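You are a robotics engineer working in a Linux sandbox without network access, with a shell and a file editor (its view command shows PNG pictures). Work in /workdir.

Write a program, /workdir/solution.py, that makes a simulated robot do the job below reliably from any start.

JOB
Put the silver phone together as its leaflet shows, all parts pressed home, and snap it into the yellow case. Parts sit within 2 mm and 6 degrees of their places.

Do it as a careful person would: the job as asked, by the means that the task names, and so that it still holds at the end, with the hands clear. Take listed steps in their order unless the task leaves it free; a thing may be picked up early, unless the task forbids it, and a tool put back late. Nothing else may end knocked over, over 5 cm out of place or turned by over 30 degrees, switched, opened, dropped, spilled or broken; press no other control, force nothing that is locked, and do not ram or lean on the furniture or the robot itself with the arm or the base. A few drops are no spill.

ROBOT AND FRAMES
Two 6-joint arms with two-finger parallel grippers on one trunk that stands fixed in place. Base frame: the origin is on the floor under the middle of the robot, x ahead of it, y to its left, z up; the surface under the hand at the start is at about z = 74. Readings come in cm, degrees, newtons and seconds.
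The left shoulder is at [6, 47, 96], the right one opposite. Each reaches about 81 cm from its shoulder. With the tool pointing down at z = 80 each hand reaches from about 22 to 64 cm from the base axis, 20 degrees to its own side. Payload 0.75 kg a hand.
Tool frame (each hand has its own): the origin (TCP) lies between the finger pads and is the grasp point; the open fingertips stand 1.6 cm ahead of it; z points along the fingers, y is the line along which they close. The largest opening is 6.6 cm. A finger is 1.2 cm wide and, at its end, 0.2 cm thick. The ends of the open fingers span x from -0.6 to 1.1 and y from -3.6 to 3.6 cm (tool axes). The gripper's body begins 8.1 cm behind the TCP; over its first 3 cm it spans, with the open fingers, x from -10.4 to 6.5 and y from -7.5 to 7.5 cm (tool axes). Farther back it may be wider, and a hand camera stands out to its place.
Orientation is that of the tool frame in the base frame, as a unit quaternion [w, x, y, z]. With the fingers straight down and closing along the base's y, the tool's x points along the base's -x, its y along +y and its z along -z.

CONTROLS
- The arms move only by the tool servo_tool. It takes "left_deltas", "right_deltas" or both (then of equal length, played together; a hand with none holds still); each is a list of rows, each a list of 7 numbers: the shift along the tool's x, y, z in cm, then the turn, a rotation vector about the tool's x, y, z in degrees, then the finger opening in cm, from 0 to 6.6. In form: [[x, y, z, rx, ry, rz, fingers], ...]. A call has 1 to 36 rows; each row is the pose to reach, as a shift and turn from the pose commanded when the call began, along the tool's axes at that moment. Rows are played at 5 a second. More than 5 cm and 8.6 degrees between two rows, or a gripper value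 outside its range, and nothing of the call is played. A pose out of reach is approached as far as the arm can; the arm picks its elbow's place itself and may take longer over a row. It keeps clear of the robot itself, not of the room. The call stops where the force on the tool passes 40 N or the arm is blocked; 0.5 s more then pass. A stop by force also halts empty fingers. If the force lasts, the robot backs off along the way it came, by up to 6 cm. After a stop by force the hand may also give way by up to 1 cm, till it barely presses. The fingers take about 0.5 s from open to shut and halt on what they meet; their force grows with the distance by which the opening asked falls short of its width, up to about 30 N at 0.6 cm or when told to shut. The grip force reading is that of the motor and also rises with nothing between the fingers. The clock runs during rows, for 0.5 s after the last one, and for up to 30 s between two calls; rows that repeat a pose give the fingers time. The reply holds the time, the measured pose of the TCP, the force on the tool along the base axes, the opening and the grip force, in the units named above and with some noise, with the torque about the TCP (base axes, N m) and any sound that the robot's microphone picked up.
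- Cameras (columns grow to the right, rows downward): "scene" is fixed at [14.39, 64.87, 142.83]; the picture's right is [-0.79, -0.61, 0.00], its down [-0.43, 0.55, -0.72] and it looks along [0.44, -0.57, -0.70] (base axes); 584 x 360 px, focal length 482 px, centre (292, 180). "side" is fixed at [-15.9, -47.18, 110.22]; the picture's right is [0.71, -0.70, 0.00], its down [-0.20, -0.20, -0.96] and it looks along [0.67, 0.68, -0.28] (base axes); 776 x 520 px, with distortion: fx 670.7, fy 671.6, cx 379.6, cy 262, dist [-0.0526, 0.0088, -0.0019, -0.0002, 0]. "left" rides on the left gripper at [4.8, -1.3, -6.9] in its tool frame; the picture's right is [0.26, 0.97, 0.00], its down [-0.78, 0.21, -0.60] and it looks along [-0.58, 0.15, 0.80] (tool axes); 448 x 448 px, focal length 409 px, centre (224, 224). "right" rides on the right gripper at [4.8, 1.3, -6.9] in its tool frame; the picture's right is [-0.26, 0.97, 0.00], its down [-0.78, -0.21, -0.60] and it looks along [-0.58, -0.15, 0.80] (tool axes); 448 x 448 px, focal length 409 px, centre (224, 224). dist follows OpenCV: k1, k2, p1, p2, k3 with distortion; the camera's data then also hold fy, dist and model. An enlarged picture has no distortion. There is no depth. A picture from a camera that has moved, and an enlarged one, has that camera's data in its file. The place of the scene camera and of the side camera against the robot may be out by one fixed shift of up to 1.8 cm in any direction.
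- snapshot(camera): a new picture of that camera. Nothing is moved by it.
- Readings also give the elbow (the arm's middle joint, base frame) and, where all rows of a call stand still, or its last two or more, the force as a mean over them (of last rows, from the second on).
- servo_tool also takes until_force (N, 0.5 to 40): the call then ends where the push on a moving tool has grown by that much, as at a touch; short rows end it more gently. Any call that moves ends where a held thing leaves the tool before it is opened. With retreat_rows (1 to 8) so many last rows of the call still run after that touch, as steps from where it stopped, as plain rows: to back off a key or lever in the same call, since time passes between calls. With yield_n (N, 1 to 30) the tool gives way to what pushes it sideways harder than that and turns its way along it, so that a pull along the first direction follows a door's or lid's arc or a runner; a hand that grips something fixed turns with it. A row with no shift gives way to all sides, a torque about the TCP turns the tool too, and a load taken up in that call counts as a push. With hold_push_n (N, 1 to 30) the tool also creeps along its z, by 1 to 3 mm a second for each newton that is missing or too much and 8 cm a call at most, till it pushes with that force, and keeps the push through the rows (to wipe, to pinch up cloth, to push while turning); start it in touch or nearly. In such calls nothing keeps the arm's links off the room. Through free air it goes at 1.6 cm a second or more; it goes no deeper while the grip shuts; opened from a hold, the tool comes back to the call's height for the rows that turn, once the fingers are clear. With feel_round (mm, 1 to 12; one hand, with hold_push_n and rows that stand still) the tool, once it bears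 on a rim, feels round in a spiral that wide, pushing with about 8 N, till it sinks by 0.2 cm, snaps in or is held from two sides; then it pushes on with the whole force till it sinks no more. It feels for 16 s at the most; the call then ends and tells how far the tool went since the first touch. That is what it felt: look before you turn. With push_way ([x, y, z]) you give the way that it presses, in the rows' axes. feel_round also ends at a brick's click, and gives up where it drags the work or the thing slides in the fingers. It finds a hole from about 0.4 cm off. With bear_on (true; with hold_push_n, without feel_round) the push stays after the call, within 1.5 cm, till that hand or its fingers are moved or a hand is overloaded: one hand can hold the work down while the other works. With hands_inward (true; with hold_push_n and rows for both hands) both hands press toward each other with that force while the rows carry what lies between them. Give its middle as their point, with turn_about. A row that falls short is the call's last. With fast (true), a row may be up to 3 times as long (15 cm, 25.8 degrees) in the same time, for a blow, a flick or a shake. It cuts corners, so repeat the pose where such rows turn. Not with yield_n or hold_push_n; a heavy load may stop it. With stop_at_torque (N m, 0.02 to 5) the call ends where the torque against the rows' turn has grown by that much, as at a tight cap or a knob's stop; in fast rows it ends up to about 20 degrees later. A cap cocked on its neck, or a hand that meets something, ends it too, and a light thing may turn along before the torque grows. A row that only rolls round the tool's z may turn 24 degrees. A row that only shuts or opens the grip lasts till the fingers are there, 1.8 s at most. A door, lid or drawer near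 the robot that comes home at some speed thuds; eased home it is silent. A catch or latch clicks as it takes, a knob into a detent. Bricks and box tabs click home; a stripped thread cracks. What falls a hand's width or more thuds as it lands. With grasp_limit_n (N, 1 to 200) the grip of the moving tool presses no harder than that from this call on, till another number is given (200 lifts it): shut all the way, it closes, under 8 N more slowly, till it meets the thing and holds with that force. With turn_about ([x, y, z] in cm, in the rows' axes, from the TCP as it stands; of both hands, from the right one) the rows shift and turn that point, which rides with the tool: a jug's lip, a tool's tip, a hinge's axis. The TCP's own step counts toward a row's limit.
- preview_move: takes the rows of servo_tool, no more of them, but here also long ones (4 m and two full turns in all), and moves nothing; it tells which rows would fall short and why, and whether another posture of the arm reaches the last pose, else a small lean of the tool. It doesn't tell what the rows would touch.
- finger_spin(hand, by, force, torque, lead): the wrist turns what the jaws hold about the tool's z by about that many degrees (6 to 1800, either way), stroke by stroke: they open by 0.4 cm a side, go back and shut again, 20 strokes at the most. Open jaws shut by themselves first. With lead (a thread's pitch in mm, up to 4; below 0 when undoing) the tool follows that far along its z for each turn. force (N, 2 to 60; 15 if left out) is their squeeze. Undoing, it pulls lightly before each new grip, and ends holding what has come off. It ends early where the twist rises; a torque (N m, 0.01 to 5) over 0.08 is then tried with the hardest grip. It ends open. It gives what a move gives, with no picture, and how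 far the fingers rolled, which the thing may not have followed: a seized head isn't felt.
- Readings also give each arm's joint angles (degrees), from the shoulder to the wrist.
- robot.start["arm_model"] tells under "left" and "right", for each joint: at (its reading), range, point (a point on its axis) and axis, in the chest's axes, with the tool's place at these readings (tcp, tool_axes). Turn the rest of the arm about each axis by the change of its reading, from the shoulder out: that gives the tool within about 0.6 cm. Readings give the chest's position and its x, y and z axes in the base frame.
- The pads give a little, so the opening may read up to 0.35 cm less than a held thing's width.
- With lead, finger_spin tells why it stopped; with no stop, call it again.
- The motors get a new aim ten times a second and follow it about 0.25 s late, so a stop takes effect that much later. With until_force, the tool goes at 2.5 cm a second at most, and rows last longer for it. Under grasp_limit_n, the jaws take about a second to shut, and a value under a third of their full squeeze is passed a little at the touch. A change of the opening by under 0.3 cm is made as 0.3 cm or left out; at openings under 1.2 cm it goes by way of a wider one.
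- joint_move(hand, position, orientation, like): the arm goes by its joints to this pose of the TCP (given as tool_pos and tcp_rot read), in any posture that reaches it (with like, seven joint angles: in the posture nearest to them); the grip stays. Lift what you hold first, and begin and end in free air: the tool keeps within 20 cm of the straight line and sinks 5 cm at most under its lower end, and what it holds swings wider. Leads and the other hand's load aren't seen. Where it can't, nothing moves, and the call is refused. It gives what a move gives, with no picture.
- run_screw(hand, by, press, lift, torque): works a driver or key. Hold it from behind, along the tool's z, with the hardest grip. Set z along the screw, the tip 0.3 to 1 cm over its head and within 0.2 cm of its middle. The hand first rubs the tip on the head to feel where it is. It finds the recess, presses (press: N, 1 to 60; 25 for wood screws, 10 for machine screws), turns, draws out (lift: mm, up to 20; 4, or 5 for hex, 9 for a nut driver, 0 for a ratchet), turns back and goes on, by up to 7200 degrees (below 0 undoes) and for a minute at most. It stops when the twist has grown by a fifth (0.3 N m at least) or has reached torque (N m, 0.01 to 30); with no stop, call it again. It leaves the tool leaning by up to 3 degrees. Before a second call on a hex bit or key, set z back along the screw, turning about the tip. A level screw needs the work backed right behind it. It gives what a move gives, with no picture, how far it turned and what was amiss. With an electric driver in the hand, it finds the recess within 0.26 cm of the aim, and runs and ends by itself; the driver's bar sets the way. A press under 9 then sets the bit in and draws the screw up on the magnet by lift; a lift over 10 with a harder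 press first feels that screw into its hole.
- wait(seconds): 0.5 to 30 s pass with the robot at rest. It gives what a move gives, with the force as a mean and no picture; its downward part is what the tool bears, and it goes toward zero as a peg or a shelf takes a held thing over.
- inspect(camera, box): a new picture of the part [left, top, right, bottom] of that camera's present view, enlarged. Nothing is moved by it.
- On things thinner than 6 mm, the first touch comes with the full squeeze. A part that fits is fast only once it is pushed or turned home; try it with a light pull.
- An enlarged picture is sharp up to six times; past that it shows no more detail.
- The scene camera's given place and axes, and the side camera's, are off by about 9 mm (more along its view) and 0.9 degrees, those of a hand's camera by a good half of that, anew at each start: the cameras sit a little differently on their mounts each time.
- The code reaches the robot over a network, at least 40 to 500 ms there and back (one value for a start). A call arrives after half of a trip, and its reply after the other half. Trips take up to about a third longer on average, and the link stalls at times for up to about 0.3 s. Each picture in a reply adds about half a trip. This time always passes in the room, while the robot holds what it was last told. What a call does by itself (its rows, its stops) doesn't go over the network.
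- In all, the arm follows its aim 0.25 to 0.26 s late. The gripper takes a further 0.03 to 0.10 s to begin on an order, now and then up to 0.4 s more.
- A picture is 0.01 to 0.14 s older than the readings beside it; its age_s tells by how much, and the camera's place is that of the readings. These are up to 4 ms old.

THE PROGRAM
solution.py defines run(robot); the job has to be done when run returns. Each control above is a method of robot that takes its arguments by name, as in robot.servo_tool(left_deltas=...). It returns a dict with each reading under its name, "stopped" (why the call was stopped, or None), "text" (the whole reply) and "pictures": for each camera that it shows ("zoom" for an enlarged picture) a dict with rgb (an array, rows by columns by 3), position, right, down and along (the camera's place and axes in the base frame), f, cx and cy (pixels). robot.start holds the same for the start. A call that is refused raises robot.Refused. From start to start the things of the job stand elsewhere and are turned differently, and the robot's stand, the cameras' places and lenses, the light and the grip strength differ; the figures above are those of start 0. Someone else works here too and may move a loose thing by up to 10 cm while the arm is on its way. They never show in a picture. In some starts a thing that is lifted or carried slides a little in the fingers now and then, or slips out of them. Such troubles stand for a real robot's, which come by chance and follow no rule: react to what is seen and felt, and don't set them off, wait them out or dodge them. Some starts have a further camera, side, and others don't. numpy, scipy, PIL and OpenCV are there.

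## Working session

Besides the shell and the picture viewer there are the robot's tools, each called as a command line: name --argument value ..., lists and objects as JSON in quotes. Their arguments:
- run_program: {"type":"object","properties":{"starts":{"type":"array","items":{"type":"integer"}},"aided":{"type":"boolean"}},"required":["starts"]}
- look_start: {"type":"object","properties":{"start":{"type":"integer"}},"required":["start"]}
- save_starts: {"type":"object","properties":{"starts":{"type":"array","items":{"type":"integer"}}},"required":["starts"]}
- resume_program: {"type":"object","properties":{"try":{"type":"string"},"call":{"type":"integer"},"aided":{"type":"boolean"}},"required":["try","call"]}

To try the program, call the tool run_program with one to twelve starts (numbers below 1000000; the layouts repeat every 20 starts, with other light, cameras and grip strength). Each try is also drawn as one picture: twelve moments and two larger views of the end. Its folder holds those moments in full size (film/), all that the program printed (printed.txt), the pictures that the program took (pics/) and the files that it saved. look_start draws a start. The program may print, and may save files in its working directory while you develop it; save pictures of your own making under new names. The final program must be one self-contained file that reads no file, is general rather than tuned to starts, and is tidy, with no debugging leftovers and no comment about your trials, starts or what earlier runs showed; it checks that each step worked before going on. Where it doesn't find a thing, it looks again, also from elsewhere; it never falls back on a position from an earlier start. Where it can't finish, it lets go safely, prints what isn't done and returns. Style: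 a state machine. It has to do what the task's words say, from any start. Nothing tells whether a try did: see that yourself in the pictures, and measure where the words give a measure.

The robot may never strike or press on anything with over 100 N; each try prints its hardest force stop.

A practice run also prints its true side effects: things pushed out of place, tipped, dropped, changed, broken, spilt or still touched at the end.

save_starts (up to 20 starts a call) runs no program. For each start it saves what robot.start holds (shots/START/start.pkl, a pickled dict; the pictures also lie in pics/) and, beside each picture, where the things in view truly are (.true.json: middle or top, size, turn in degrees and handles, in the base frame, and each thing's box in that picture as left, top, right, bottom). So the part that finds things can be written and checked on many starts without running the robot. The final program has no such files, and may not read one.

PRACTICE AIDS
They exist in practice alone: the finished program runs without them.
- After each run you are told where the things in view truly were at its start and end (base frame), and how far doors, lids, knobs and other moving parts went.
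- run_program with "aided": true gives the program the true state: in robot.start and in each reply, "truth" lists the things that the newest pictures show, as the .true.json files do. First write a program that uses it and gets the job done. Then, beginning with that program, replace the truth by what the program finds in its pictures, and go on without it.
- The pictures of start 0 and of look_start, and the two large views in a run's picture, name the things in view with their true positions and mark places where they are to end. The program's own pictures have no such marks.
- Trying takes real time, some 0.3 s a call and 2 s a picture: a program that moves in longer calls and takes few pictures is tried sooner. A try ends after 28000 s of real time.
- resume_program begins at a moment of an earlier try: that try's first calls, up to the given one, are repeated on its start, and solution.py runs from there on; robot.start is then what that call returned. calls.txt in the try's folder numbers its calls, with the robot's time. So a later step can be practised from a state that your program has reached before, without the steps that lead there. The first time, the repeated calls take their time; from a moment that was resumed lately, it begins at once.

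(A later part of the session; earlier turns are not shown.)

```bash
cd /workdir && cat src/j_plan.py src/g_find.py src/h_chart.py src/f_map.py
```

```text
# ---------------------------------------------------------------- which hand takes a thing, how, and where to

UTMOST = 59.5       # the wrist's greatest distance from the shoulder in fetching a thing
REACH = 58.0        # and in putting it down
STEADY = 54.0       # the distance up to which the arm is steady enough for fine work
SPARE = 7           # degrees that a plan leaves to the joints
BODY = np.array([(x, y, -9.7) for x in (-10.8, 6.6) for y in (-7.5, 7.5)])      # corners of the gripper's body
FINGER = np.array([(x, y, -h) for h in (0, 0.08, 0.16, 0.25, 0.4, 0.6, 0.85, 1.2, 1.7, 2.4)
                   for x in np.linspace(-TIP_HALF + FAR_EDGE[0] * h, TIP_HALF + OUTER_EDGE[0] * h, 9 if h == 0 else 5)
                   for y in (0, TIP_THICK + OUTER_EDGE[1] * h)])
MEETING = TABLE + 12.5      # the height at which one hand passes a thing to the other
LET_GO = 0.35       # by how much the jaws open to let a thing go


@dataclass
class Plan:
    thing: Thing
    arm: Arm
    grasp: Grasp
    cost: float
    site: np.ndarray = None     # where the thing is to be put down, unless that is its seat
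    shove: np.ndarray = None    # for a thing that is slid rather than lifted: the pose to aim at, in its seat's axes

    @property
    def goal(self):
        return self.thing.base.T @ self.thing.seat if self.site is None else self.site


class Planner:
    def __init__(self, bench):
        self.bench = bench
        self.shunned = []       # poses in which a hand has failed to take a thing

    def clearance(self, hand, width, opening, thing, margin, brush=0.0):
        """How high the fingers stay, as they close, over whatever lies within the margin of them, this thing apart.

        Their slanting backs may push things aside by 'brush' cm."""
        tips = [FINGER[FINGER[:, 2] == 0] + (0, y, 0) for y in np.arange(width / 2, opening / 2, 0.25)]
        finger = np.vstack([*tips, FINGER + (0, opening / 2, 0)])
        margins = np.tile(np.interp(-finger[:, 2], (0, 0.25), (margin, margin - brush)), 2)[:, None, None]
        points = carry(hand, np.r_[finger, finger * (1, -1, 1)])
        least = points[:, 2].min() - TABLE
        for other in self.bench.lying(thing):
            beneath = other in self.bench.risers and norm(other.T[:2, 3] - thing.T[:2, 3]) < 0.5
            if not beneath and norm(other.T[:2, 3] - hand[:2, 3]) < norm(other.size) / 2 + opening / 2 + 3:
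                inside, solids = carry(inv(other.T), points)[:, None], np.array(other.solids)
                over = (np.maximum(solids[:, 0] - inside, inside - solids[:, 1]) < margins)[..., :2].all(2)
                least = min(least, np.where(over, inside[..., 2] - solids[:, 1, 2], np.inf).min())
        return least

    def release_height(self, thing, hand, width, least):
        """The least height over this pose at which the fingers can open without touching anything."""
        return float(np.clip(0.03 - self.clearance(hand, width, width + LET_GO - 0.05, thing, 0.04), least, least + 1.5))

    def strain(self, arm, hand):
        """What speaks against this pose: a stretched arm, or a gripper that hangs low or comes near to something."""
        body = carry(hand, BODY)
        if arm.stretch(hand) > UTMOST or body[:, 2].min() < TABLE + 2.5 or off_trunk(hand @ inv(TIP)) < 0:
            return math.inf
        low, stretch = max(0, TABLE + 4.5 - body[:, 2].min()), arm.stretch(hand)
        return self.bench.chart.crowding(hand) + 3 * low + 0.05 * max(0, stretch - STEADY + 2) ** 2 + 2 * max(0, stretch - REACH)

    @staticmethod
    def reaches(arm, hand):
        return all(arm.angles_for(raised(hand, z), SPARE) is not None for z in (0, 4))

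    def transfer(self, thing, lean, site=None, reach=REACH, ways=None):
        """The best way to take the thing to this site, or to its seat, leaning and reaching there no more than that."""
        best = Plan(thing, None, None, math.inf, site)
        goal = best.goal
        options = [(grasp.cost + self.strain(arm, thing.T @ grasp.hand) + self.strain(arm, goal @ grasp.hand), arm, grasp)
                   for arm in self.bench.arms for grasp in ways or thing.grasps
                   if abs(grasp.lean) <= lean and arm.stretch(goal @ grasp.hand) <= reach]
        for cost, arm, grasp in sorted(options, key=lambda option: option[0]):
            if cost >= best.cost:
                break
            lift = max(0, 0.04 - self.clearance(thing.T @ grasp.hand, grasp.width, grasp.opening, thing, 0.06, 0.12))
            if lift > grasp.bite - 0.03:
                continue
            grasp = replace(grasp, hand=raised(grasp.hand, lift), bite=grasp.bite - lift)
            take, put = thing.T @ grasp.hand, goal @ grasp.hand
            cost += np.interp(grasp.bite, (0.03, 0.12, 0.18, 0.23, 0.28, 0.4), (16, 8, 4, 1.5, 0.3, 0))
            cost += 3 * np.clip(-0.1 - self.clearance(take, grasp.width, grasp.opening, thing, 0.25), 0, 0.3)
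            cost += 2 * sum(norm(between(take, old) * (1, 1, 3, 0.1, 0.1, 0.1)) < 0.7 for old in self.shunned)
            if cost < best.cost and self.reaches(arm, take) and self.reaches(arm, put):
                if site is None:
                    cost += 5 * (self.release_height(thing, put, grasp.width, thing.drop) - thing.drop)
                best = min(best, Plan(thing, arm, grasp, cost, site), key=lambda plan: plan.cost)
        return best if best.arm else None

    def pick_up(self, thing):
        """A plan that only takes hold of the thing."""
        plan = self.transfer(thing, 12, thing.T) or self.transfer(thing, 35, thing.T, UTMOST)
        return plan and replace(plan, site=None)

    def slide(self, thing, lie):
        """A plan that slides a thing with one edge on a rib downhill, against the far wall of its seat, where it drops in."""
        axis = np.argmax(np.abs(lie[:2, 3]))
        plan = self.transfer(thing, 35, ways=[replace(grasp, cost=grasp.cost + 3 * abs(grasp.hand[axis, 1])) for grasp in thing.grasps])
        return plan and replace(plan, shove=pose((*0.06 * np.clip(lie[:2, 2] * thing.size[:2] / (RIB - FLOOR), -1, 1), lie[2, 3])))

    def squeeze(self, thing, lie):
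        """A plan that does the same for a part that clings to the frame: one finger takes that edge, the other the frame's far side."""
        axis = np.argmax(np.abs(lie[:2, 3]))
        side = np.sign(lie[axis, 3])
        span = (thing.base.size[axis] + thing.size[axis]) / 2 + side * (thing.seat @ lie)[axis, 3] + 0.15
        edge = replace(thing.outlines[0], z=thing.outlines[0].z + RIB - FLOOR - lie[2, 3])
        ways = [grasp for grasp in grasps(edge, (0, 180) if axis else (90, 270), 0.25, (0, -0.3, 0.3), span, rooms=(0.4, 0.16))
                if span < OPEN - 0.4 and grasp.hand[axis, 3] * side < 0]
        plan = ways and self.transfer(thing, 35, ways=ways)
        return plan and replace(plan, shove=np.eye(4))

    def sites(self, thing, arms):
        """Free places within these arms' reach where the thing could be put down, each with a cost for being cramped."""
        taken = cells_in(*[other.footprint() for other in self.bench.lying(thing)])
        free = reshaped(self.bench.chart.bare, cv2.MORPH_CLOSE, CELL) & ~taken
        room = CELL * cv2.distanceTransform(np.pad(free, 1).astype(np.uint8), cv2.DIST_L2, 5)[1:-1, 1:-1]
        spots = GRID[::3, ::3][room[::3, ::3] > thing.size[:2].min() / 2]
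        spots = spots[[self.span(arms, pose((*spot, TABLE))) < REACH + 4 for spot in spots]]
        points = np.stack(np.meshgrid(*[np.linspace(-s / 2, s / 2, int(s) + 2) for s in thing.size[:2]]), -1).reshape(-1, 2)
        for yaw in yaw_of(thing.T) + np.arange(0, 360, 20):
            gaps = at_spots(room, spots[:, None] + points @ rot([0, 0, yaw])[:2, :2].T).min(1)
            for spot, gap in zip(spots[gaps > 0.9], gaps[gaps > 0.9]):
                yield 0.6 * max(0, 2 - gap), flat(*spot, TABLE, yaw)

    def shift(self, thing, drawback, sequel=lambda site: 0):
        """A plan that takes the thing to the free place with the least drawback, and with the cheapest sequel."""
        ranked = [(cost + drawback(site) + 0.02 * norm(site[:2, 3] - thing.T[:2, 3]) + 0.004 * abs(yaw_of(site @ inv(thing.T))), site)
                  for cost, site in self.sites(thing, self.takers(thing, 35))]
        ranked.sort(key=lambda entry: entry[0])
        plans = []
        for cost, site in ranked[:12] + ranked[12:200:8] + ranked[200:1000:40] + ranked[1000::200]:
            plan = self.transfer(thing, 35, site)
            cost += plan.cost + sequel(site) if plan else math.inf
            if cost < math.inf:
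                plans.append((cost, plan))
                if len(plans) == 8:
                    break
        return min(plans, key=lambda entry: entry[0])[1] if plans else None

    def takers(self, thing, lean):
        """The arms that can reach the thing."""
        return [arm for arm in self.bench.arms
                if any(abs(grasp.lean) <= lean and self.strain(arm, thing.T @ grasp.hand) < math.inf for grasp in thing.grasps)]

    @staticmethod
    def span(arms, T):
        """How far the nearest of these arms has to stretch to work upright at this place."""
        return min((norm(T[:3, 3] + (0, 0, 21.6) - arm.shoulder) for arm in arms), default=math.inf)

    def awkward(self, arms, T):
        """How ill this place suits these arms: it may be far from them, or too near the trunk."""
        return float(np.interp(self.span(arms, T), (48, 52, STEADY, REACH, 66), (0, 0.3, 1, 2.5, 5)) + max(0, 28.5 - T[0, 3]))

    def set_aside(self, thing):
        frame = self.bench.frame.T
        arms = [arm for arm in self.bench.arms if self.span([arm], frame) < REACH] or self.bench.arms
        return self.shift(thing, lambda site: self.awkward(arms, site) - 0.1 * min(15, norm(site[:2, 3] - frame[:2, 3])))

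    def bring_seat(self, steps, urgent):
        """A plan that brings the seats of these steps to the arms that can take their things, the first above all if that is urgent."""
        thing = steps[0]
        needs = [(self.takers(part, 35 if part is thing else 24) or self.bench.arms, part.seat, 3 if urgent and part is thing else 0.5)
                 for part in steps if part.base is thing.base and not part.lost]

        def drawback(site):
            return sum(weight * self.awkward(arms, site @ seat) for arms, seat, weight in needs)

        def sequel(site):
            plan = self.transfer(thing, 35, site @ thing.seat)
            return plan.cost if plan else math.inf

        plan = self.shift(thing.base, drawback, sequel)
        return plan if plan and drawback(plan.site) < drawback(thing.base.T) - 1.2 else None

    def bring_thing(self, thing):
        """A plan that takes the thing to where an arm that works at its seat can reach it."""
        seat = thing.base.T @ thing.seat
        nearest = min(self.bench.arms, key=lambda arm: self.span([arm], seat))
        return self.shift(thing, lambda site: self.awkward([nearest], site))

    def meeting(self, giver, taker):
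        """Poses in which the hands face each other with their jaws crossed, and the giver's load between them."""
        facing = rot([-math.copysign(90, giver.shoulder[1] - taker.shoulder[1]), 0, 0])
        for x, swing, roll, cross in itertools.product((38, 35, 42, 46), (0, 20, -20), range(0, 360, 90), (90, -90)):
            T = flat(x, 0, MEETING, swing) @ pose(turn=facing) @ flat(0, 0, 0, roll)
            giving = T @ inv(giver.held)
            taking = T @ flat(0, 0, 0, yaw_of(giver.held @ DOWN) + cross)
            if all(arm.angles_for(pose_, 5) is not None and self.strain(arm, pose_) < 1 for arm, hand in ((giver, giving), (taker, taking))
                   for pose_ in (hand, raised(backed(hand, 8), 6))):
                return giving, taking
        raise Trouble("the hands can't meet")

    def serves(self, arm, hand):
        return self.strain(arm, hand) < 2 and self.reaches(arm, hand)

    def resting_place(self, thing, arm, grasp):
        """A free place near its seat where this arm can set down a thing that it holds so."""
        drawback = lambda site: self.awkward([arm], site) + 0.05 * norm(site[:2, 3] - thing.base.T[:2, 3])
        for _, site in sorted(self.sites(thing, [arm]), key=lambda entry: entry[0] + drawback(entry[1])):
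            if self.serves(arm, site @ grasp.hand):
                return raised(site, 0.15)
        raise Trouble("there is no room for the " + thing.name)

    def poke(self, T, arm):
        """The hand, and its pose, that best presses at this place."""
        options = []
        for other, turn, lean in itertools.product(self.bench.arms, (0, 90, 180, 270), LEANS):
            tilt = pose((0, 0, TIP_HALF * abs(math.sin(math.radians(lean)))), rot([0, lean, 0]))
            hand = flat(*T[:3, 3], yaw_of(T) + turn) @ tilt @ DOWN
            effort = 0.004 * norm(between(other.hand, hand)[3:]) + 0.5 * (other is not arm)
            options.append((self.strain(other, hand) + 0.1 * abs(lean) + effort, other, hand))
        for cost, other, hand in sorted(options, key=lambda option: option[0]):
            if cost < math.inf and self.reaches(other, hand):
                return other, hand
        raise Trouble("no hand can press there")

    def other_side(self, arm, hand):
        """This pose, turned about the fingers as far as the arm allows."""
        turned = [hand @ flat(0, 0, 0, side * turn) for turn in (150, 120, 90, 60, 30) for side in (1, -1)]
        return next((view for view in turned if self.strain(arm, view) < 0.8 and self.reaches(arm, view)), hand)


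# ---------------------------------------------------------------- finding things in a hand's pictures

ADRIFT = np.array([1.5, 1.5, 0.8, 8, 8, 6])     # how little is known of a thing that may lie on others
FLAT = np.array([1.5, 1.5, 0.03, 0.1, 0.1, 6])  # and of one that lies flat on something known


def camera_of(picture):
    return picture.arm.hand_at(picture.q) @ picture.arm.mount


def middle_of(picture):
    """The spot of the table in the middle of the picture."""
    C = camera_of(picture)
    return C[:3, 3] + C[:3, 2] * (TABLE - C[2, 3]) / C[2, 2]


def refine(picture, shape, guess, spread, reach):
    """Fits the shape from this guess, whose edges may be 'reach' cm out."""
    finest = max(0.02, 1.5 * guess[2, 3] / picture.f)
    steps = max(3, math.ceil(math.log(max(reach, finest) / finest) / math.log(1.7)) + 1)
    return fit([picture], shape, guess, spread, np.geomspace(max(reach, finest), finest, steps))


def hunt(picture, thing, plane, half, swing, lifts, spread, count=3, coarse=1.0, shape=None):
    """Fits of the thing, the best first, within 'half' cm and 'swing' degrees of a pose on or near a plane (base frame)."""
    shape, plane = shape or thing.shape, inv(camera_of(picture)) @ plane
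    cell = coarse * max(0.04 + 0.012 * thing.size.max() * min(1, half / 3), 1.6 * norm(plane[:3, 3]) / picture.f)
    step = math.degrees(3.5 * cell / norm(thing.size[:2]))
    swing = min(swing, thing.turns / 2)
    yaws = np.linspace(-swing, swing, 2 * math.ceil(swing / step) + 1)
    seeds = [seed for lift in lifts for seed in search(picture, shape, plane @ pose((0, 0, lift)), half, yaws, cell, count)]
    seeds.sort(key=lambda seed: -seed[0])
    fits = [refine(picture, shape, T, spread, 2.5 * cell) for _, T in seeds[:count + len(lifts) // 2] if T[2, 3] > 3]
    return sorted(fits, key=lambda found: -found.merit)


def is_plain(picture, thing, T):
    """Whether the top of the thing, at this pose in the camera's axes, is all of one colour."""
    view, clear = from_above(picture, T @ pose((0, 0, thing.size[2])), thing.size[:2].min() / 2 - 0.15, 0.05)
    return clear.mean() > 0.5 and view[clear].std(0).max() < 10


def right_way_round(picture, thing, found, spread):
    """The best of the ways in which the thing's outline could lie there."""
    square = thing.size[0] < 1.4 * thing.size[1] and thing.size[1] < 1.4 * thing.size[0]
    turns = [turn for turn in range(0, thing.turns, 90 if square else 180) if turn]
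    twins = [refine(picture, thing.shape, found.T @ flat(0, 0, 0, turn), spread, 0.12) for turn in turns]
    as_before = lambda twin: thing.T is not None and not thing.half_seen and abs(yaw_of(inv(thing.T) @ camera_of(picture) @ twin.T)) < 45
    return max([found] + twins, key=lambda twin: twin.merit + 0.04 * as_before(twin))


# ---------------------------------------------------------------- the table, and what else stands on it

CELL = 0.5      # the pitch of a grid over the table
GRID = np.mgrid[12:80:CELL, -60:60:CELL].transpose(1, 2, 0)
TALL = 20.0             # how high a strange thing is taken to stand
LEAFLET_SLOPE = 1.3     # the leaflet is a white card that leans back
BERTHS = {0: 4, 1: 2, 2: 0.8, 3.5: 0.12}      # the cost of each point of a hand that comes within so many cm of them
HULL = np.array([(x, y * side, z) for side in (1, -1) for x, y, z in [(0, 3.6, 0), (0, 6, -5), (6.5, 2, -8.5)] + [
    (x, y, z) for z in (-9.7, -15) for x, y in [(6.5, 3), (2.5, 8), (-2.5, 8), (-6.2, 3), (-10.8, 2), (0, 4)]]])


def cells_in(*outlines):
    cells = np.zeros(GRID.shape[:2], np.uint8)
    for outline in outlines:
        cv2.fillConvexPoly(cells, np.round((outline - GRID[0, 0])[:, ::-1] / CELL * 16).astype(np.int32), 1, shift=4)
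    return cells > 0


def at_spots(values, spots):
    cells = np.round((spots - GRID[0, 0]) / CELL).astype(int).clip(0, np.array(GRID.shape[:2]) - 1)
    return values[cells[..., 0], cells[..., 1]]


def reshaped(values, how, radius):
    size = 2 * round(radius / CELL) + 1
    kernel = cv2.getStructuringElement(cv2.MORPH_ELLIPSE, (size, size))
    return cv2.morphologyEx(values.astype(np.float32), how, kernel).astype(values.dtype)


class Chart:
    """Where the pictures have shown the table to be bare, the job's own things apart, and how high other things may stand."""

    def __init__(self):
        self.bare = np.zeros(GRID.shape[:2], bool)      # at the last look
        self.low = self.bare.copy()                     # at any look
        self.shade = np.zeros(GRID.shape[:2])           # brightness against the table's; 0 where it hasn't been seen
        self.skylines = {}

    def note(self, picture, things):
        own = cells_in(*[thing.footprint(1.2) for thing in things])
        area = cells_in(cv2.convexHull(np.vstack([thing.footprint(5) for thing in things])).reshape(-1, 2))
        spots = np.dstack([GRID, np.full(own.shape, TABLE)]).reshape(-1, 3)
        pixels = picture.project(carry(inv(camera_of(picture)), spots))
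        shown = picture.shows(pixels).reshape(own.shape)
        if np.sum(shown & area & ~own) < 100:
            return
        colour = picture.blurred(1)[tuple(pixels[shown.ravel()].astype(int).T[::-1])] + 3
        table = np.median(colour[(area & ~own)[shown]], axis=0)
        self.shade[shown] = colour.sum(1) / table.sum()
        self.bare[shown] = np.linalg.norm(colour / colour.sum(1, keepdims=True) - table / table.sum(), axis=1) < 0.06
        self.bare = self.bare & (self.shade > 0.55) | own
        self.low |= self.bare

        strange = reshaped((self.shade > 0) & ~self.low & (np.cumsum(self.low, axis=0) > 4), cv2.MORPH_OPEN, 1)
        leaflet = strange & reshaped(strange & (self.shade > 1.3), cv2.MORPH_CLOSE, 6)
        tall = reshaped(strange & ~leaflet, cv2.MORPH_OPEN, 1)
        tall |= reshaped(tall, cv2.MORPH_DILATE, 6) & (self.shade == 0)
        heights = np.maximum(TALL * tall, LEAFLET_SLOPE * CELL * np.cumsum(leaflet, axis=0) * leaflet)
        self.skylines = {berth: reshaped(heights, cv2.MORPH_DILATE, berth) for berth in BERTHS}

    def crowding(self, hand):
        """The cost of bringing a hand this near to things that stand high."""
        points = carry(hand, HULL)
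        heights = np.maximum(points[:, 2] - TABLE, 1.5)
        return sum(BERTHS[berth] * np.sum(heights < at_spots(skyline, points[:, :2])) for berth, skyline in self.skylines.items())


# ---------------------------------------------------------------- where things lie, and how the arms err

ARM_DOUBT = np.array([1.5, 1, 1, 3, 3, 3, 0.1, 0.1, 0.1, 0.5, 0.5, 0.7, 0.5, 0.5, 0.2])
PLAY = np.array([0.07, 0.07, 0.07, 0.15, 0.15, 0.15])       # what a calibrated hand may still be out by
SIZE_DOUBT = 0.0006     # by how much a thing may look too large, in radians


class Map:
    """A Kalman filter over the errors of both arms and the poses of the things."""

    def __init__(self, arms, things):
        self.arms, self.things = arms, things
        self.slot = {arm: np.arange(15) + 15 * k for k, arm in enumerate(arms)}
        self.slot.update({thing: np.arange(6) + 15 * len(arms) + 6 * k for k, thing in enumerate(things)})
        self.doubt = np.diag(np.r_[np.tile(ARM_DOUBT, len(arms)), np.ones(6 * len(things))] ** 2)

    def place(self, thing, T, spread):
        i = self.slot[thing]
        self.doubt[i], self.doubt[:, i] = 0, 0
        self.doubt[i, i] = np.square(spread)
        thing.T = T

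    def loosen(self, item, spread):
        i = self.slot[item]
        self.doubt[i, i] += np.square(spread)

    def predict(self, arm, q, thing):
        """The thing in the camera's axes, its change with the filter's state, and the covariance of the hand's play."""
        hand = arm.hand_at(q)
        T = inv(hand @ arm.mount) @ thing.T
        H = np.zeros((6, len(self.doubt)))
        H[:, self.slot[thing]] = np.eye(6)
        H[:, self.slot[arm]] = np.transpose([between(T, inv(arm.hand_at(q, arm.errors + step) @ arm.mount) @ thing.T)
                                             for step in 0.01 * np.eye(15)]) / 0.01
        G = H[:, self.slot[arm][6:12]]
        return T, H, G @ np.diag(PLAY ** 2) @ G.T

    def spread(self, arm, q, thing):
        T, H, play = self.predict(arm, q, thing)
        return np.sqrt(np.diag(H @ self.doubt @ H.T + play))

    def learn(self, arm, q, thing, found):
        """Takes in a fit of the thing in a picture from these joint angles."""
        info, pull = found.info / 6, found.pull / 6
        total = np.zeros(len(self.doubt))
        for _ in range(3):
            T, H, play = self.predict(arm, q, thing)
            ray = np.r_[inv(T)[:3, 3], 0, 0, 0]
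            play += np.outer(ray, ray) * (SIZE_DOUBT * norm(ray) / thing.size.max()) ** 2
            gain = self.doubt @ H.T @ np.linalg.inv(np.eye(6) + info @ (H @ self.doubt @ H.T + play))
            step = gain @ (info @ (between(T, found.T) + H @ total) + pull) - total
            total += step
            for item in self.arms:
                item.errors = item.errors + step[self.slot[item]]
            for item in self.things:
                if item.T is not None:
                    item.T = nudge(item.T, step[self.slot[item]])
        self.doubt -= gain @ info @ H @ self.doubt
        self.doubt = (self.doubt + self.doubt.T) / 2
```

```bash
cd /workdir && cat src/e_arm.py; cat t55.py; cat x13.py; cat dev.py; cat rs.sh
```

```text
# ---------------------------------------------------------------- an arm

JOINTS = [0, 1, 3, 4, 5, 6]     # waist, shoulder, elbow, forearm roll, wrist pitch and roll among the readings
STIFFNESS = np.array([430, 430, 520, 700, 700, 700])    # N cm for each degree that a joint is short of its aim
SAG = np.array([[0, -0.07, -0.22, 0, -0.03, 0], [0, -0.0284, 0, 0, 0, 0]])          # degrees by which a joint's aim must lead it
FRICTION = np.array([[0.15, 0.42, 0.42, 0.18, 0.29, 0.23], [0, 0.0153, 0, 0, 0, 0]])    # and more to move it; fixed and for each cm of reach
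NIMBLE = np.array([0.17, 0.15, 0.15, 0.35, 0.35, 1.5])      # how freely each joint is used for the last millimetres
URGE = np.array([1.0, 0.95, 0.8, 0.9, 0.8, 0.6])            # the share of its friction by which it is then led
SLIGHT = np.array([0.04, 0.07, 0.07, 0.08, 0.11, 0.12])     # and the step under which that share is less
TRUNK_EDGE = (17.8, 82)                 # x and z of the trunk's front edge, which can stand over the table
TRUNK_FRONT, TRUNK_TOP = 17.3, 92       # the robot keeps these points of its gripper (tool axes) out of its trunk
GRIPPER = np.array([(x, y * side, z) for side in (1, -1) for x, y, z in
                    [(6.4, 3, -8.9), (2.5, 8, -8.9), (-2.5, 8, -8.9), (-6.2, 3, -8.9), (-10.4, 2, -15)]])


def off_trunk(tool):
    points = carry(tool, GRIPPER)
    return np.maximum(points[:, 0] - TRUNK_FRONT, points[:, 2] - TRUNK_TOP).min()


class Trouble(Exception):
    """A step can't go on as planned."""


class Arm:
    """One arm. 'hand' is where the fingertips truly are: the readings, mended by what the camera has shown."""

    def __init__(self, robot, side):
        self.robot, self.side = robot, side
        start, model = robot.start, robot.start["arm_model"][side]
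        chest = pose(start["chest position"], np.array(start["chest axes"]).T)
        axes = np.array(model["axis"])[JOINTS] @ chest[:3, :3].T
        self.axes = axes / np.linalg.norm(axes, axis=1, keepdims=True)
        self.pivots = carry(chest, np.array(model["point"])[JOINTS])
        self.shoulder = self.pivots[1]
        self.home, self.limits = np.array(model["at"])[JOINTS], np.array(model["range"])[JOINTS]
        self.home_tool = self.tool_of(start)
        self.errors = np.zeros(15)      # of the joints' zeros, of the fingertips' place on the wrist and of the shoulder's place
        self.q = self.home
        self.read(start)
        self.aim, self.aim_known, self.grip, self.parked = self.tool, False, OPEN, False
        self.berth = flat(26, math.copysign(34, self.shoulder[1]), 100, 0) @ DOWN       # where it waits
        self.snaps = 0      # that were heard while this arm moved, less those that popped open again
        self.load, self.held = None, None       # the thing between the fingers, and its pose in the hand's axes
        picture = Picture(start["pictures"][side])
        self.given_mount = inv(self.tool) @ picture.given
        self.lens = picture
        self.mount = inv(find_mount(picture, self.opening, inv(TIP) @ self.given_mount).T)

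    # Readings and geometry.

    def tool_of(self, reply):
        w, x, y, z = reply[self.side + "_tcp_rot"]
        return pose(reply[self.side + "_tool_pos"], Rotation.from_quat([x, y, z, w]).as_matrix())

    def read(self, reply):
        self.tool, self.clock = self.tool_of(reply), reply["clock"]
        self.q = self.solve(self.tool, np.array(reply[self.side + "_joint angles"])[JOINTS])
        self.opening = reply[self.side + "_grip_width"]
        self.force = np.array(reply[self.side + "_wrist_force"])

    def chain(self, q):
        """The tool's pose at these joint angles, and its change with each of them."""
        T, axes, pivots = np.eye(4), [], []
        for axis, pivot, angle in zip(self.axes, self.pivots, q - self.home):
            axes.append(T[:3, :3] @ axis)
            pivots.append(carry(T, pivot))
            R = rot(axis * angle)
            T = T @ pose(pivot - R @ pivot, R)
        T = T @ self.home_tool
        return T, np.c_[np.radians(np.cross(axes, T[:3, 3] - pivots)), axes].T

    def solve(self, tool, q):
        for _ in range(25):
            T, J = self.chain(q)
            miss = np.r_[tool[:3, 3] - T[:3, 3], rotvec(tool @ inv(T))]
            if norm(miss) < 1e-4:
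                break
            step = np.linalg.solve(J.T @ J + 1e-6 * np.eye(6), J.T @ miss)
            q = q + step * min(1, 20 / np.abs(step).max())
        return q

    def hand_at(self, q, errors=None):
        errors = self.errors if errors is None else errors
        return pose(errors[12:]) @ nudge(self.chain(q + errors[:6])[0] @ TIP, errors[6:12])

    @property
    def hand(self):
        return self.hand_at(self.q)

    def levers(self, point):
        """How far this point, riding on the hand, moves for a degree of each joint."""
        tool, J = self.chain(self.q + self.errors[:6])
        return J[:3] + np.radians(np.cross(J[3:].T, point - self.errors[12:] - tool[:3, 3])).T

    def stretch(self, hand):
        """How far the wrist is from the shoulder with the fingertips there."""
        return norm(carry(hand, (0, 0, -21.6)) - self.shoulder)

    def bearing(self, point):
        return math.degrees(math.atan2(point[1] - self.shoulder[1], point[0] - self.shoulder[0]))

    def angles_for(self, hand, spare=0.0):
        """The joint readings that put the fingertips there with so many degrees to spare, or None."""
        if self.stretch(hand) > 62:
            return None
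        tool = pose(-self.errors[12:]) @ hand @ inv(nudge(TIP, self.errors[6:12]))
        q = np.array([self.home[0], 25, 85, 0, 70, self.home[5]])
        q[0] += wrap(self.bearing(carry(hand, (0, 0, -21.6))) - self.bearing(self.chain(q)[0][:3, 3])) * self.axes[0, 2]
        T, J = self.chain(q)
        q[5] += yaw_of(tool @ inv(T)) * np.sign(J[5, 5])
        q = self.solve(tool, q)
        if norm(between(self.chain(q)[0], tool)) > 0.01:
            return None
        q = wrap(q - self.errors[:6])
        room = np.minimum(q - self.limits[:, 0], self.limits[:, 1] - q).min()
        free = room > 2 + spare / 4 and q[2] > 18 + spare and q[4] > 8 + spare / 2
        return q if free and off_trunk(self.chain(q)[0]) > 0.4 + spare / 15 else None

    # Moves.

    def play(self, aims, grip=None, **options):
        """Sends the tool through these commanded poses."""
        self.grip = self.grip if grip is None else float(np.clip(grip, 0, OPEN))
        path = [self.aim]
        for aim in aims:
            last, step = path[-1], between(path[-1], aim)
            count = max(1, math.ceil(norm(step[:3]) / 4.7), math.ceil(norm(step[3:]) / 8.2))
            path += [nudge(last, step * k / count) for k in range(1, count + 1)]
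        for first in range(1, len(path), 20):
            part = path[first:first + 20]
            rows = [[*map(float, between(self.aim, T)), self.grip] for T in part]
            reply = self.robot.servo_tool(**{self.side + "_deltas": rows}, **options)
            self.read(reply)
            self.aim = part[-1]
            self.snaps += sum(line.count("snap") - line.count("pop") for line in reply["text"].splitlines() if line.startswith("heard"))
            if reply["stopped"] or "as far as the arm can" in reply["text"]:
                self.aim, self.aim_known = self.tool, False
                raise Trouble(reply["stopped"] or "the " + self.side + " arm fell short")

    def command(self, q, way=0):
        """The pose to command for these joint angles, with each joint led by that share of its friction."""
        reach = (1, norm((carry(self.chain(q)[0], (0, 0, -20)) - self.shoulder)[:2]))
        return self.chain(q + reach @ SAG + way * (reach @ FRICTION))[0]

    def reset_aim(self):
        """Goes a little higher by the joints, through free air. The commanded pose is known afterwards."""
        q = self.angles_for(raised(self.hand, 2))
        self.aim = self.command(self.q if q is None else q)
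        x, y, z, w = Rotation.from_matrix(self.aim[:3, :3]).as_quat().tolist()
        self.read(self.robot.joint_move(hand=self.side, position=self.aim[:3, 3].tolist(), orientation=[w, x, y, z],
                                        like=self.robot.start[self.side + "_joint angles"]))
        self.aim_known = True

    def glide(self, hand, grip=None, stride=4.0):
        """Takes the fingertips there along a straight line, and leaves the joints at rest."""
        goal = self.angles_for(hand)
        if goal is None:
            raise Trouble("the " + self.side + " arm can't reach that far")
        start, (A, B) = self.q, (self.tool, self.chain(goal)[0])
        count = max(1, math.ceil(norm(B[:3, 3] - A[:3, 3]) / stride), math.ceil(np.abs(goal - start).max() / 7))
        path = [start]
        for t in np.arange(1, count + 1) / count:
            q = start + t * (goal - start)
            tool = pose(A[:3, 3] + t * (B[:3, 3] - A[:3, 3]), self.chain(q)[0][:3, :3])
            while t < 1 and off_trunk(tool) < 0.6:
                tool[0, 3] += 0.2
            straight = self.solve(tool, q)
            path.append(straight if np.abs(straight - q).max() < 30 and straight[2] > 15 else q)
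        ways = np.clip(np.diff(path, axis=0) / 0.1, -1, 1)
        aims = [self.command(q, way) for q, way in zip(path[1:], ways)]
        self.play(aims + [self.command(goal, 0.9 * ways[-1])] * (1 if stride < 2 else 2) + [self.command(goal)], grip)

    def ease(self, hand, across, upward, point=(0, 0, 0), turn=1.0, tries=20):
        """Eases a point of the hand to its place in this pose, to within so many cm and degrees.

        Gives how far it dipped below that place on the way, or infinity if it didn't get there."""
        trim, lows = np.zeros(6), []
        for _ in range(tries):
            here = carry(self.hand, point)
            miss, twist = carry(hand, point) - here, rotvec(hand @ inv(self.hand))
            lows.append(miss[2])
            if norm(miss[:2]) < across and abs(miss[2]) < upward and abs(twist[2]) < turn:
                return max(lows)
            if len(lows) > 4 and max(lows[-4:]) < -0.13 and lows[-1] < lows[-4] + 0.1:      # it stands on something
                break
            scale = np.array([0.05, 0.05, 0.05, 0.5, 0.5, 0.3])
            effects = np.r_[self.levers(here), self.chain(self.q)[1][3:]] / scale[:, None]
            step = np.linalg.lstsq(np.r_[effects, np.diag(1 / NIMBLE)], np.r_[np.r_[miss, twist] / scale, np.zeros(6)], rcond=None)[0]
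            goal, lead = self.q + step, URGE * np.clip(step / SLIGHT, -1, 1)
            # The arm ignores very small changes of its command, so the shoulder's aim is first moved within its friction.
            wake = np.r_[lead[0], lead[1] - math.copysign(0.35, lead[1]), lead[2:]]
            self.play([self.command(goal + trim, way) for way in (wake, lead, lead, 0)])
            trim = np.clip(trim + 0.6 * (goal - self.q), -1.5, 1.5)
        return math.inf

    def jaws(self, grip, **options):
        self.play([self.aim] * 2, grip, **options)

    def clasp(self, grasp, squeeze):
        self.jaws(min(grasp.opening, grasp.width + 0.4))
        self.jaws(0, grasp_limit_n=squeeze)

    def holds(self, width):
        return self.grip == 0 and self.opening > 0.05 and abs(self.opening - width) < 0.45

    def bear_down(self, hand, forces):
        """Presses straight down there with each force in turn until something snaps, and only then eases off.

        Gives the height of the fingertips at the hardest push."""
        q, snaps = self.angles_for(hand), self.snaps
        lead = np.degrees(self.levers(hand[:3, 3]).T @ (0, 0, -1)) / STIFFNESS
        for before, force in zip([0, *forces], forces):
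            goals = [q + push * lead for push in [*np.linspace(before, force, 6), force, force]]
            self.play([self.command(goal, np.clip((goal - self.q) / 0.4, -1, 1)) for goal in goals])
            if self.snaps > snaps:
                break
        low = self.hand[2, 3]
        self.play([self.command(q + share * force * lead) for share in (0.6, 0.3, 0)])
        return low

    # Pictures.

    def look(self, points=None):
        """A picture of the hand's camera, enlarged round these points (base frame) if any are given."""
        if points is None:
            picture = Picture(self.robot.snapshot(camera=self.side)["pictures"][self.side])
        else:
            size = len(self.lens.rgb)
            pixels = self.lens.project(carry(inv(self.hand @ self.mount), points)).clip(0, size)
            half = int(np.clip(np.ptp(pixels, axis=0).max() / 2 + 12, size / 12 + 1, size / 2))
            u, v = np.clip((pixels.min(0) + pixels.max(0)) / 2, half, size - half).astype(int).tolist()
            reply = self.robot.inspect(camera=self.side, box=[u - half, v - half, u + half, v + half])
            picture = Picture(reply["pictures"]["zoom"])
        return self.adopt(picture)

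    def adopt(self, picture):
        picture.arm, picture.q = self, self.solve(picture.given @ inv(self.given_mount), self.q)
        cover_fingers(picture, self.mount, self.opening)
        camera = self.hand_at(picture.q) @ self.mount
        x, z = camera[0, 3] - TRUNK_EDGE[0], camera[2, 3] - TRUNK_EDGE[1]
        if x < 5 and z > 1:
            picture.cover_beyond((z, 0, -x) @ camera[:3, :3])
        return picture

    def viewpoint(self, point, distance, swing=0.0):
        """A pose of the hand from which its camera looks at this point, as nearly from above as the arm allows."""
        for lean in (14, 7, 0, -10, -20, -30):
            hand = flat(0, 0, 0, self.bearing(point) + swing) @ pose(turn=rot([0, lean, 0])) @ DOWN
            hand[:3, 3] = point - carry(hand @ self.mount, (0, 0, distance))
            if self.angles_for(hand, 10) is not None:
                return hand
        return None
from dev import *
import dev,__main__
def tosses(sel=lambda t:True,pat='075_*'):
    for f in sorted(glob.glob(f'runs/{pat}/toss_*.pkl')):
        job,thing,V,t,truth,n=pickle.load(open(f,'rb'))
        if not sel(t): continue
        for p in V: p.rgb=p.rgb.astype(np.float32)
        fr=truth['silver phone frame']['centre']; off=job.bench.frame.T[:2,3]-fr[:2]
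        if norm(off)>1.5: off=0*off
        yield f[14:17]+' '+thing.key,job,thing,V,t,np.r_[np.array(t['centre'][:2])+off,t['centre'][2]]
if __name__=='__main__':
    IM=[];LB=[]
    for name,job,thing,V,t,P in tosses(lambda t:t['tilt']>30):
        for p in V[:2]:
            px=p.project(carry(inv(camera_of(p)),[P]))[0].astype(int).clip(70,378)
            IM.append(cv2.resize(p.rgb[px[1]-70:px[1]+70,px[0]-70:px[0]+70].astype(np.uint8),(280,280),interpolation=cv2.INTER_CUBIC)); LB.append(f"{name} {t['tilt']}")
    sheet(IM,'v/a.jpg',6,280,LB)
# experiment: drop the small parts in odd attitudes and keep the first views
import tr
from tr import *
def toss(job,rng,thing,f):
    arm=job.arm; end=job.plan.goal@job.plan.grasp.hand; P=arm.hand[:3,3]+f*(end-arm.hand)[:3,3]*(1,1,0)+(0,0,.8)
    base=pose(P,arm.hand[:3,:3])
    for k in range(40):
        a=rng.uniform(0,2*np.pi); tip=rng.uniform(45,80)*(1-k/80)*np.array([.5*np.cos(a),np.sin(a),0])/np.hypot(.5*np.cos(a),np.sin(a))
        m=base@pose(turn=rot(tip))
        if arm.angles_for(m,3) is not None and job.planner.strain(arm,m)<2: break
    else: m=base
    arm.glide(base,None,3); arm.glide(m,None,3); arm.jaws(arm.opening+.9)
    thing.T,thing.lost,arm.load=arm.hand@arm.held,True,None
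    arm.glide(raised(base,2),None,3)
def lower(self):
    thing=self.plan.thing
    if self.plan.site is not None or thing.key in CFG.get('keep','logic,shield').split(','): return _lower(self)
    if thing.key in('screen','frame'): raise Stop
    rng=np.random.default_rng(int(abs(self.robot.start['left_tool_pos'][0])*1000)+len(thing.key)*7+ord(thing.key[0])+CFG.get('seed',0))
    toss(self,rng,thing,rng.choice([rng.uniform(0,.25),rng.uniform(.25,.8),rng.uniform(.8,1)]))
    b=self.bench; last=thing.T[:2,3]; V=[]
    for swing in (0,-50,50):
        p=b.peer(np.r_[last,TABLE+.6],26,swing)
        if p is not None: V.append(p)
    r=self.robot; attach(self,None); t=true_(r,thing)
    for p in V: p.blurs={}; p.rgb=p.rgb.astype(np.uint8)
    pickle.dump((self,thing,V,t,r.truth,r.n),open(f'toss_{thing.key}.pkl','wb')); attach(self,r)
    print(r.n,thing.key,last.round(1),t['centre'],t['foot_top_z'],t.get('tilt'))
    self.steps.pop(0); b.loose.remove(thing); self.lie=None
    return self.choose
def true_(r,thing): return r.truth.get(NAMES[thing.key])
_lower=Job.lower; Job.lower=lower
import glob,pickle,sys
for _f in sorted(glob.glob('/workdir/src/[a-w]_*.py')): exec(compile(open(_f).read(),_f,'exec'))
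from vu import sheet
def draw(pic,shape,T,found=None,crop=True,size=None,r=1):
    im=pic.rgb.astype(np.uint8).copy()
    im[pic.clear==0]=im[pic.clear==0]//2+np.array([0,0,60],np.uint8)
    P,vis=shape.seen_from(inv(T)[:3,3]); px=pic.project(carry(T,P))
    x0=y0=0; k=1
    if crop:
        lo=np.maximum(px.min(0)-25,0).astype(int); hi=np.minimum(px.max(0)+25,im.shape[1::-1]).astype(int)
        if (hi-lo).min()>10: im=im[lo[1]:hi[1],lo[0]:hi[0]]; px=px-lo
    if size:
        k=size/max(im.shape[:2]); im=cv2.resize(im,None,fx=k,fy=k,interpolation=cv2.INTER_CUBIC if k>1 else cv2.INTER_AREA); px=(px+.5)*k-.5
    im=np.ascontiguousarray(im)
    for j in np.flatnonzero(vis):
        c=(255,0,255) if found is None else (0,255,255) if np.isnan(found[j]) else (0,255,0) if found[j]>.5 else (255,0,0)
        cv2.circle(im,tuple(np.round(px[j].clip(-9999,9999)*16).astype(int).tolist()),int(r*16),c,-1,cv2.LINE_AA,4)
    return im
def truthT(t): return flat(t['centre'][0],t['centre'][1],t['foot_top_z'][0],t['yaw'])
def ortho(pic,T,z,half,cell,grid=1.0):
    v,c=from_above(pic,T@pose((0,0,z)),half,cell); v=np.ascontiguousarray(v[::-1].astype(np.uint8)); n=len(v)
    for k in range(-int(half/grid),int(half/grid)+1):
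        p=int(round(n//2+k*grid/cell))
        for j in range(-int(half/grid),int(half/grid)+1):
            q=int(round(n//2+j*grid/cell)); cv2.drawMarker(v,(p,q),(255,0,0) if k and j else (0,255,0),cv2.MARKER_CROSS,5,1)
    return v
def Q(q): return Rotation.from_quat([q[1],q[2],q[3],q[0]]).as_matrix()
import json,time
np.set_printoptions(precision=2,suppress=True,linewidth=200)
def loadpic(fn):
    d=json.load(open(fn[:-4]+'.json')); d['rgb']=cv2.imread(fn)[:,:,::-1]; return d
def truth_of(n):
    out={}
    for f in glob.glob(f'/workdir/shots/{n%20}/pics/*.true.json'):
        d=json.load(open(f))
        for t in (d if isinstance(d,list) else d['things']):
            if 'yaw' in t: out[t['name'],round(t['centre'][1]/20) if 'square parts' in t['name'] else 0]=t
    return list(out.values())
def offline(n,run='022'):
    class R: start=pickle.load(open(f'/workdir/shots/{n}/start.pkl','rb'))
    A={s:Arm(R,s) for s in ('left','right')}
    P=[A[f.split('_')[-1][:-4]].adopt(Picture(loadpic(f))) for f in sorted(glob.glob(f'/workdir/runs/{run}_start{n}/pics/*.png')) if f.split('_')[-1][:-4] in A]
    return R,A,P
def pics_of(d):
    """call number -> picture file"""
    calls=[int(l.split()[0]) for l in open(d+'/calls.txt') if l.strip() and l.split()[-1] in ('inspect','snapshot') and l.split()[0].isdigit()]
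    files=[f for f in sorted(glob.glob(d+'/pics/*.png'),key=lambda f:int(f.split('/')[-1].split('_')[0])) if '/000_' not in f]
    return dict(zip(calls[-len(files):],files[-len(calls):])) if files else {}
#!/bin/bash
# usage: rs.sh key=value ...   (run=, call=, until=, state=, setbacks=, clock=)
python3 - "$@" <<'P'
import sys,json
d={}
for a in sys.argv[1:]:
    k,v=a.split('=',1); d[k]=int(v) if v.isdigit() else v
json.dump(d,open('/workdir/cfg.json','w')); print(d)
P
cat > /workdir/solution.py <<'P'
import sys; sys.path.insert(0,'/workdir')
import tr
def run(robot): tr.go(robot)
P
```

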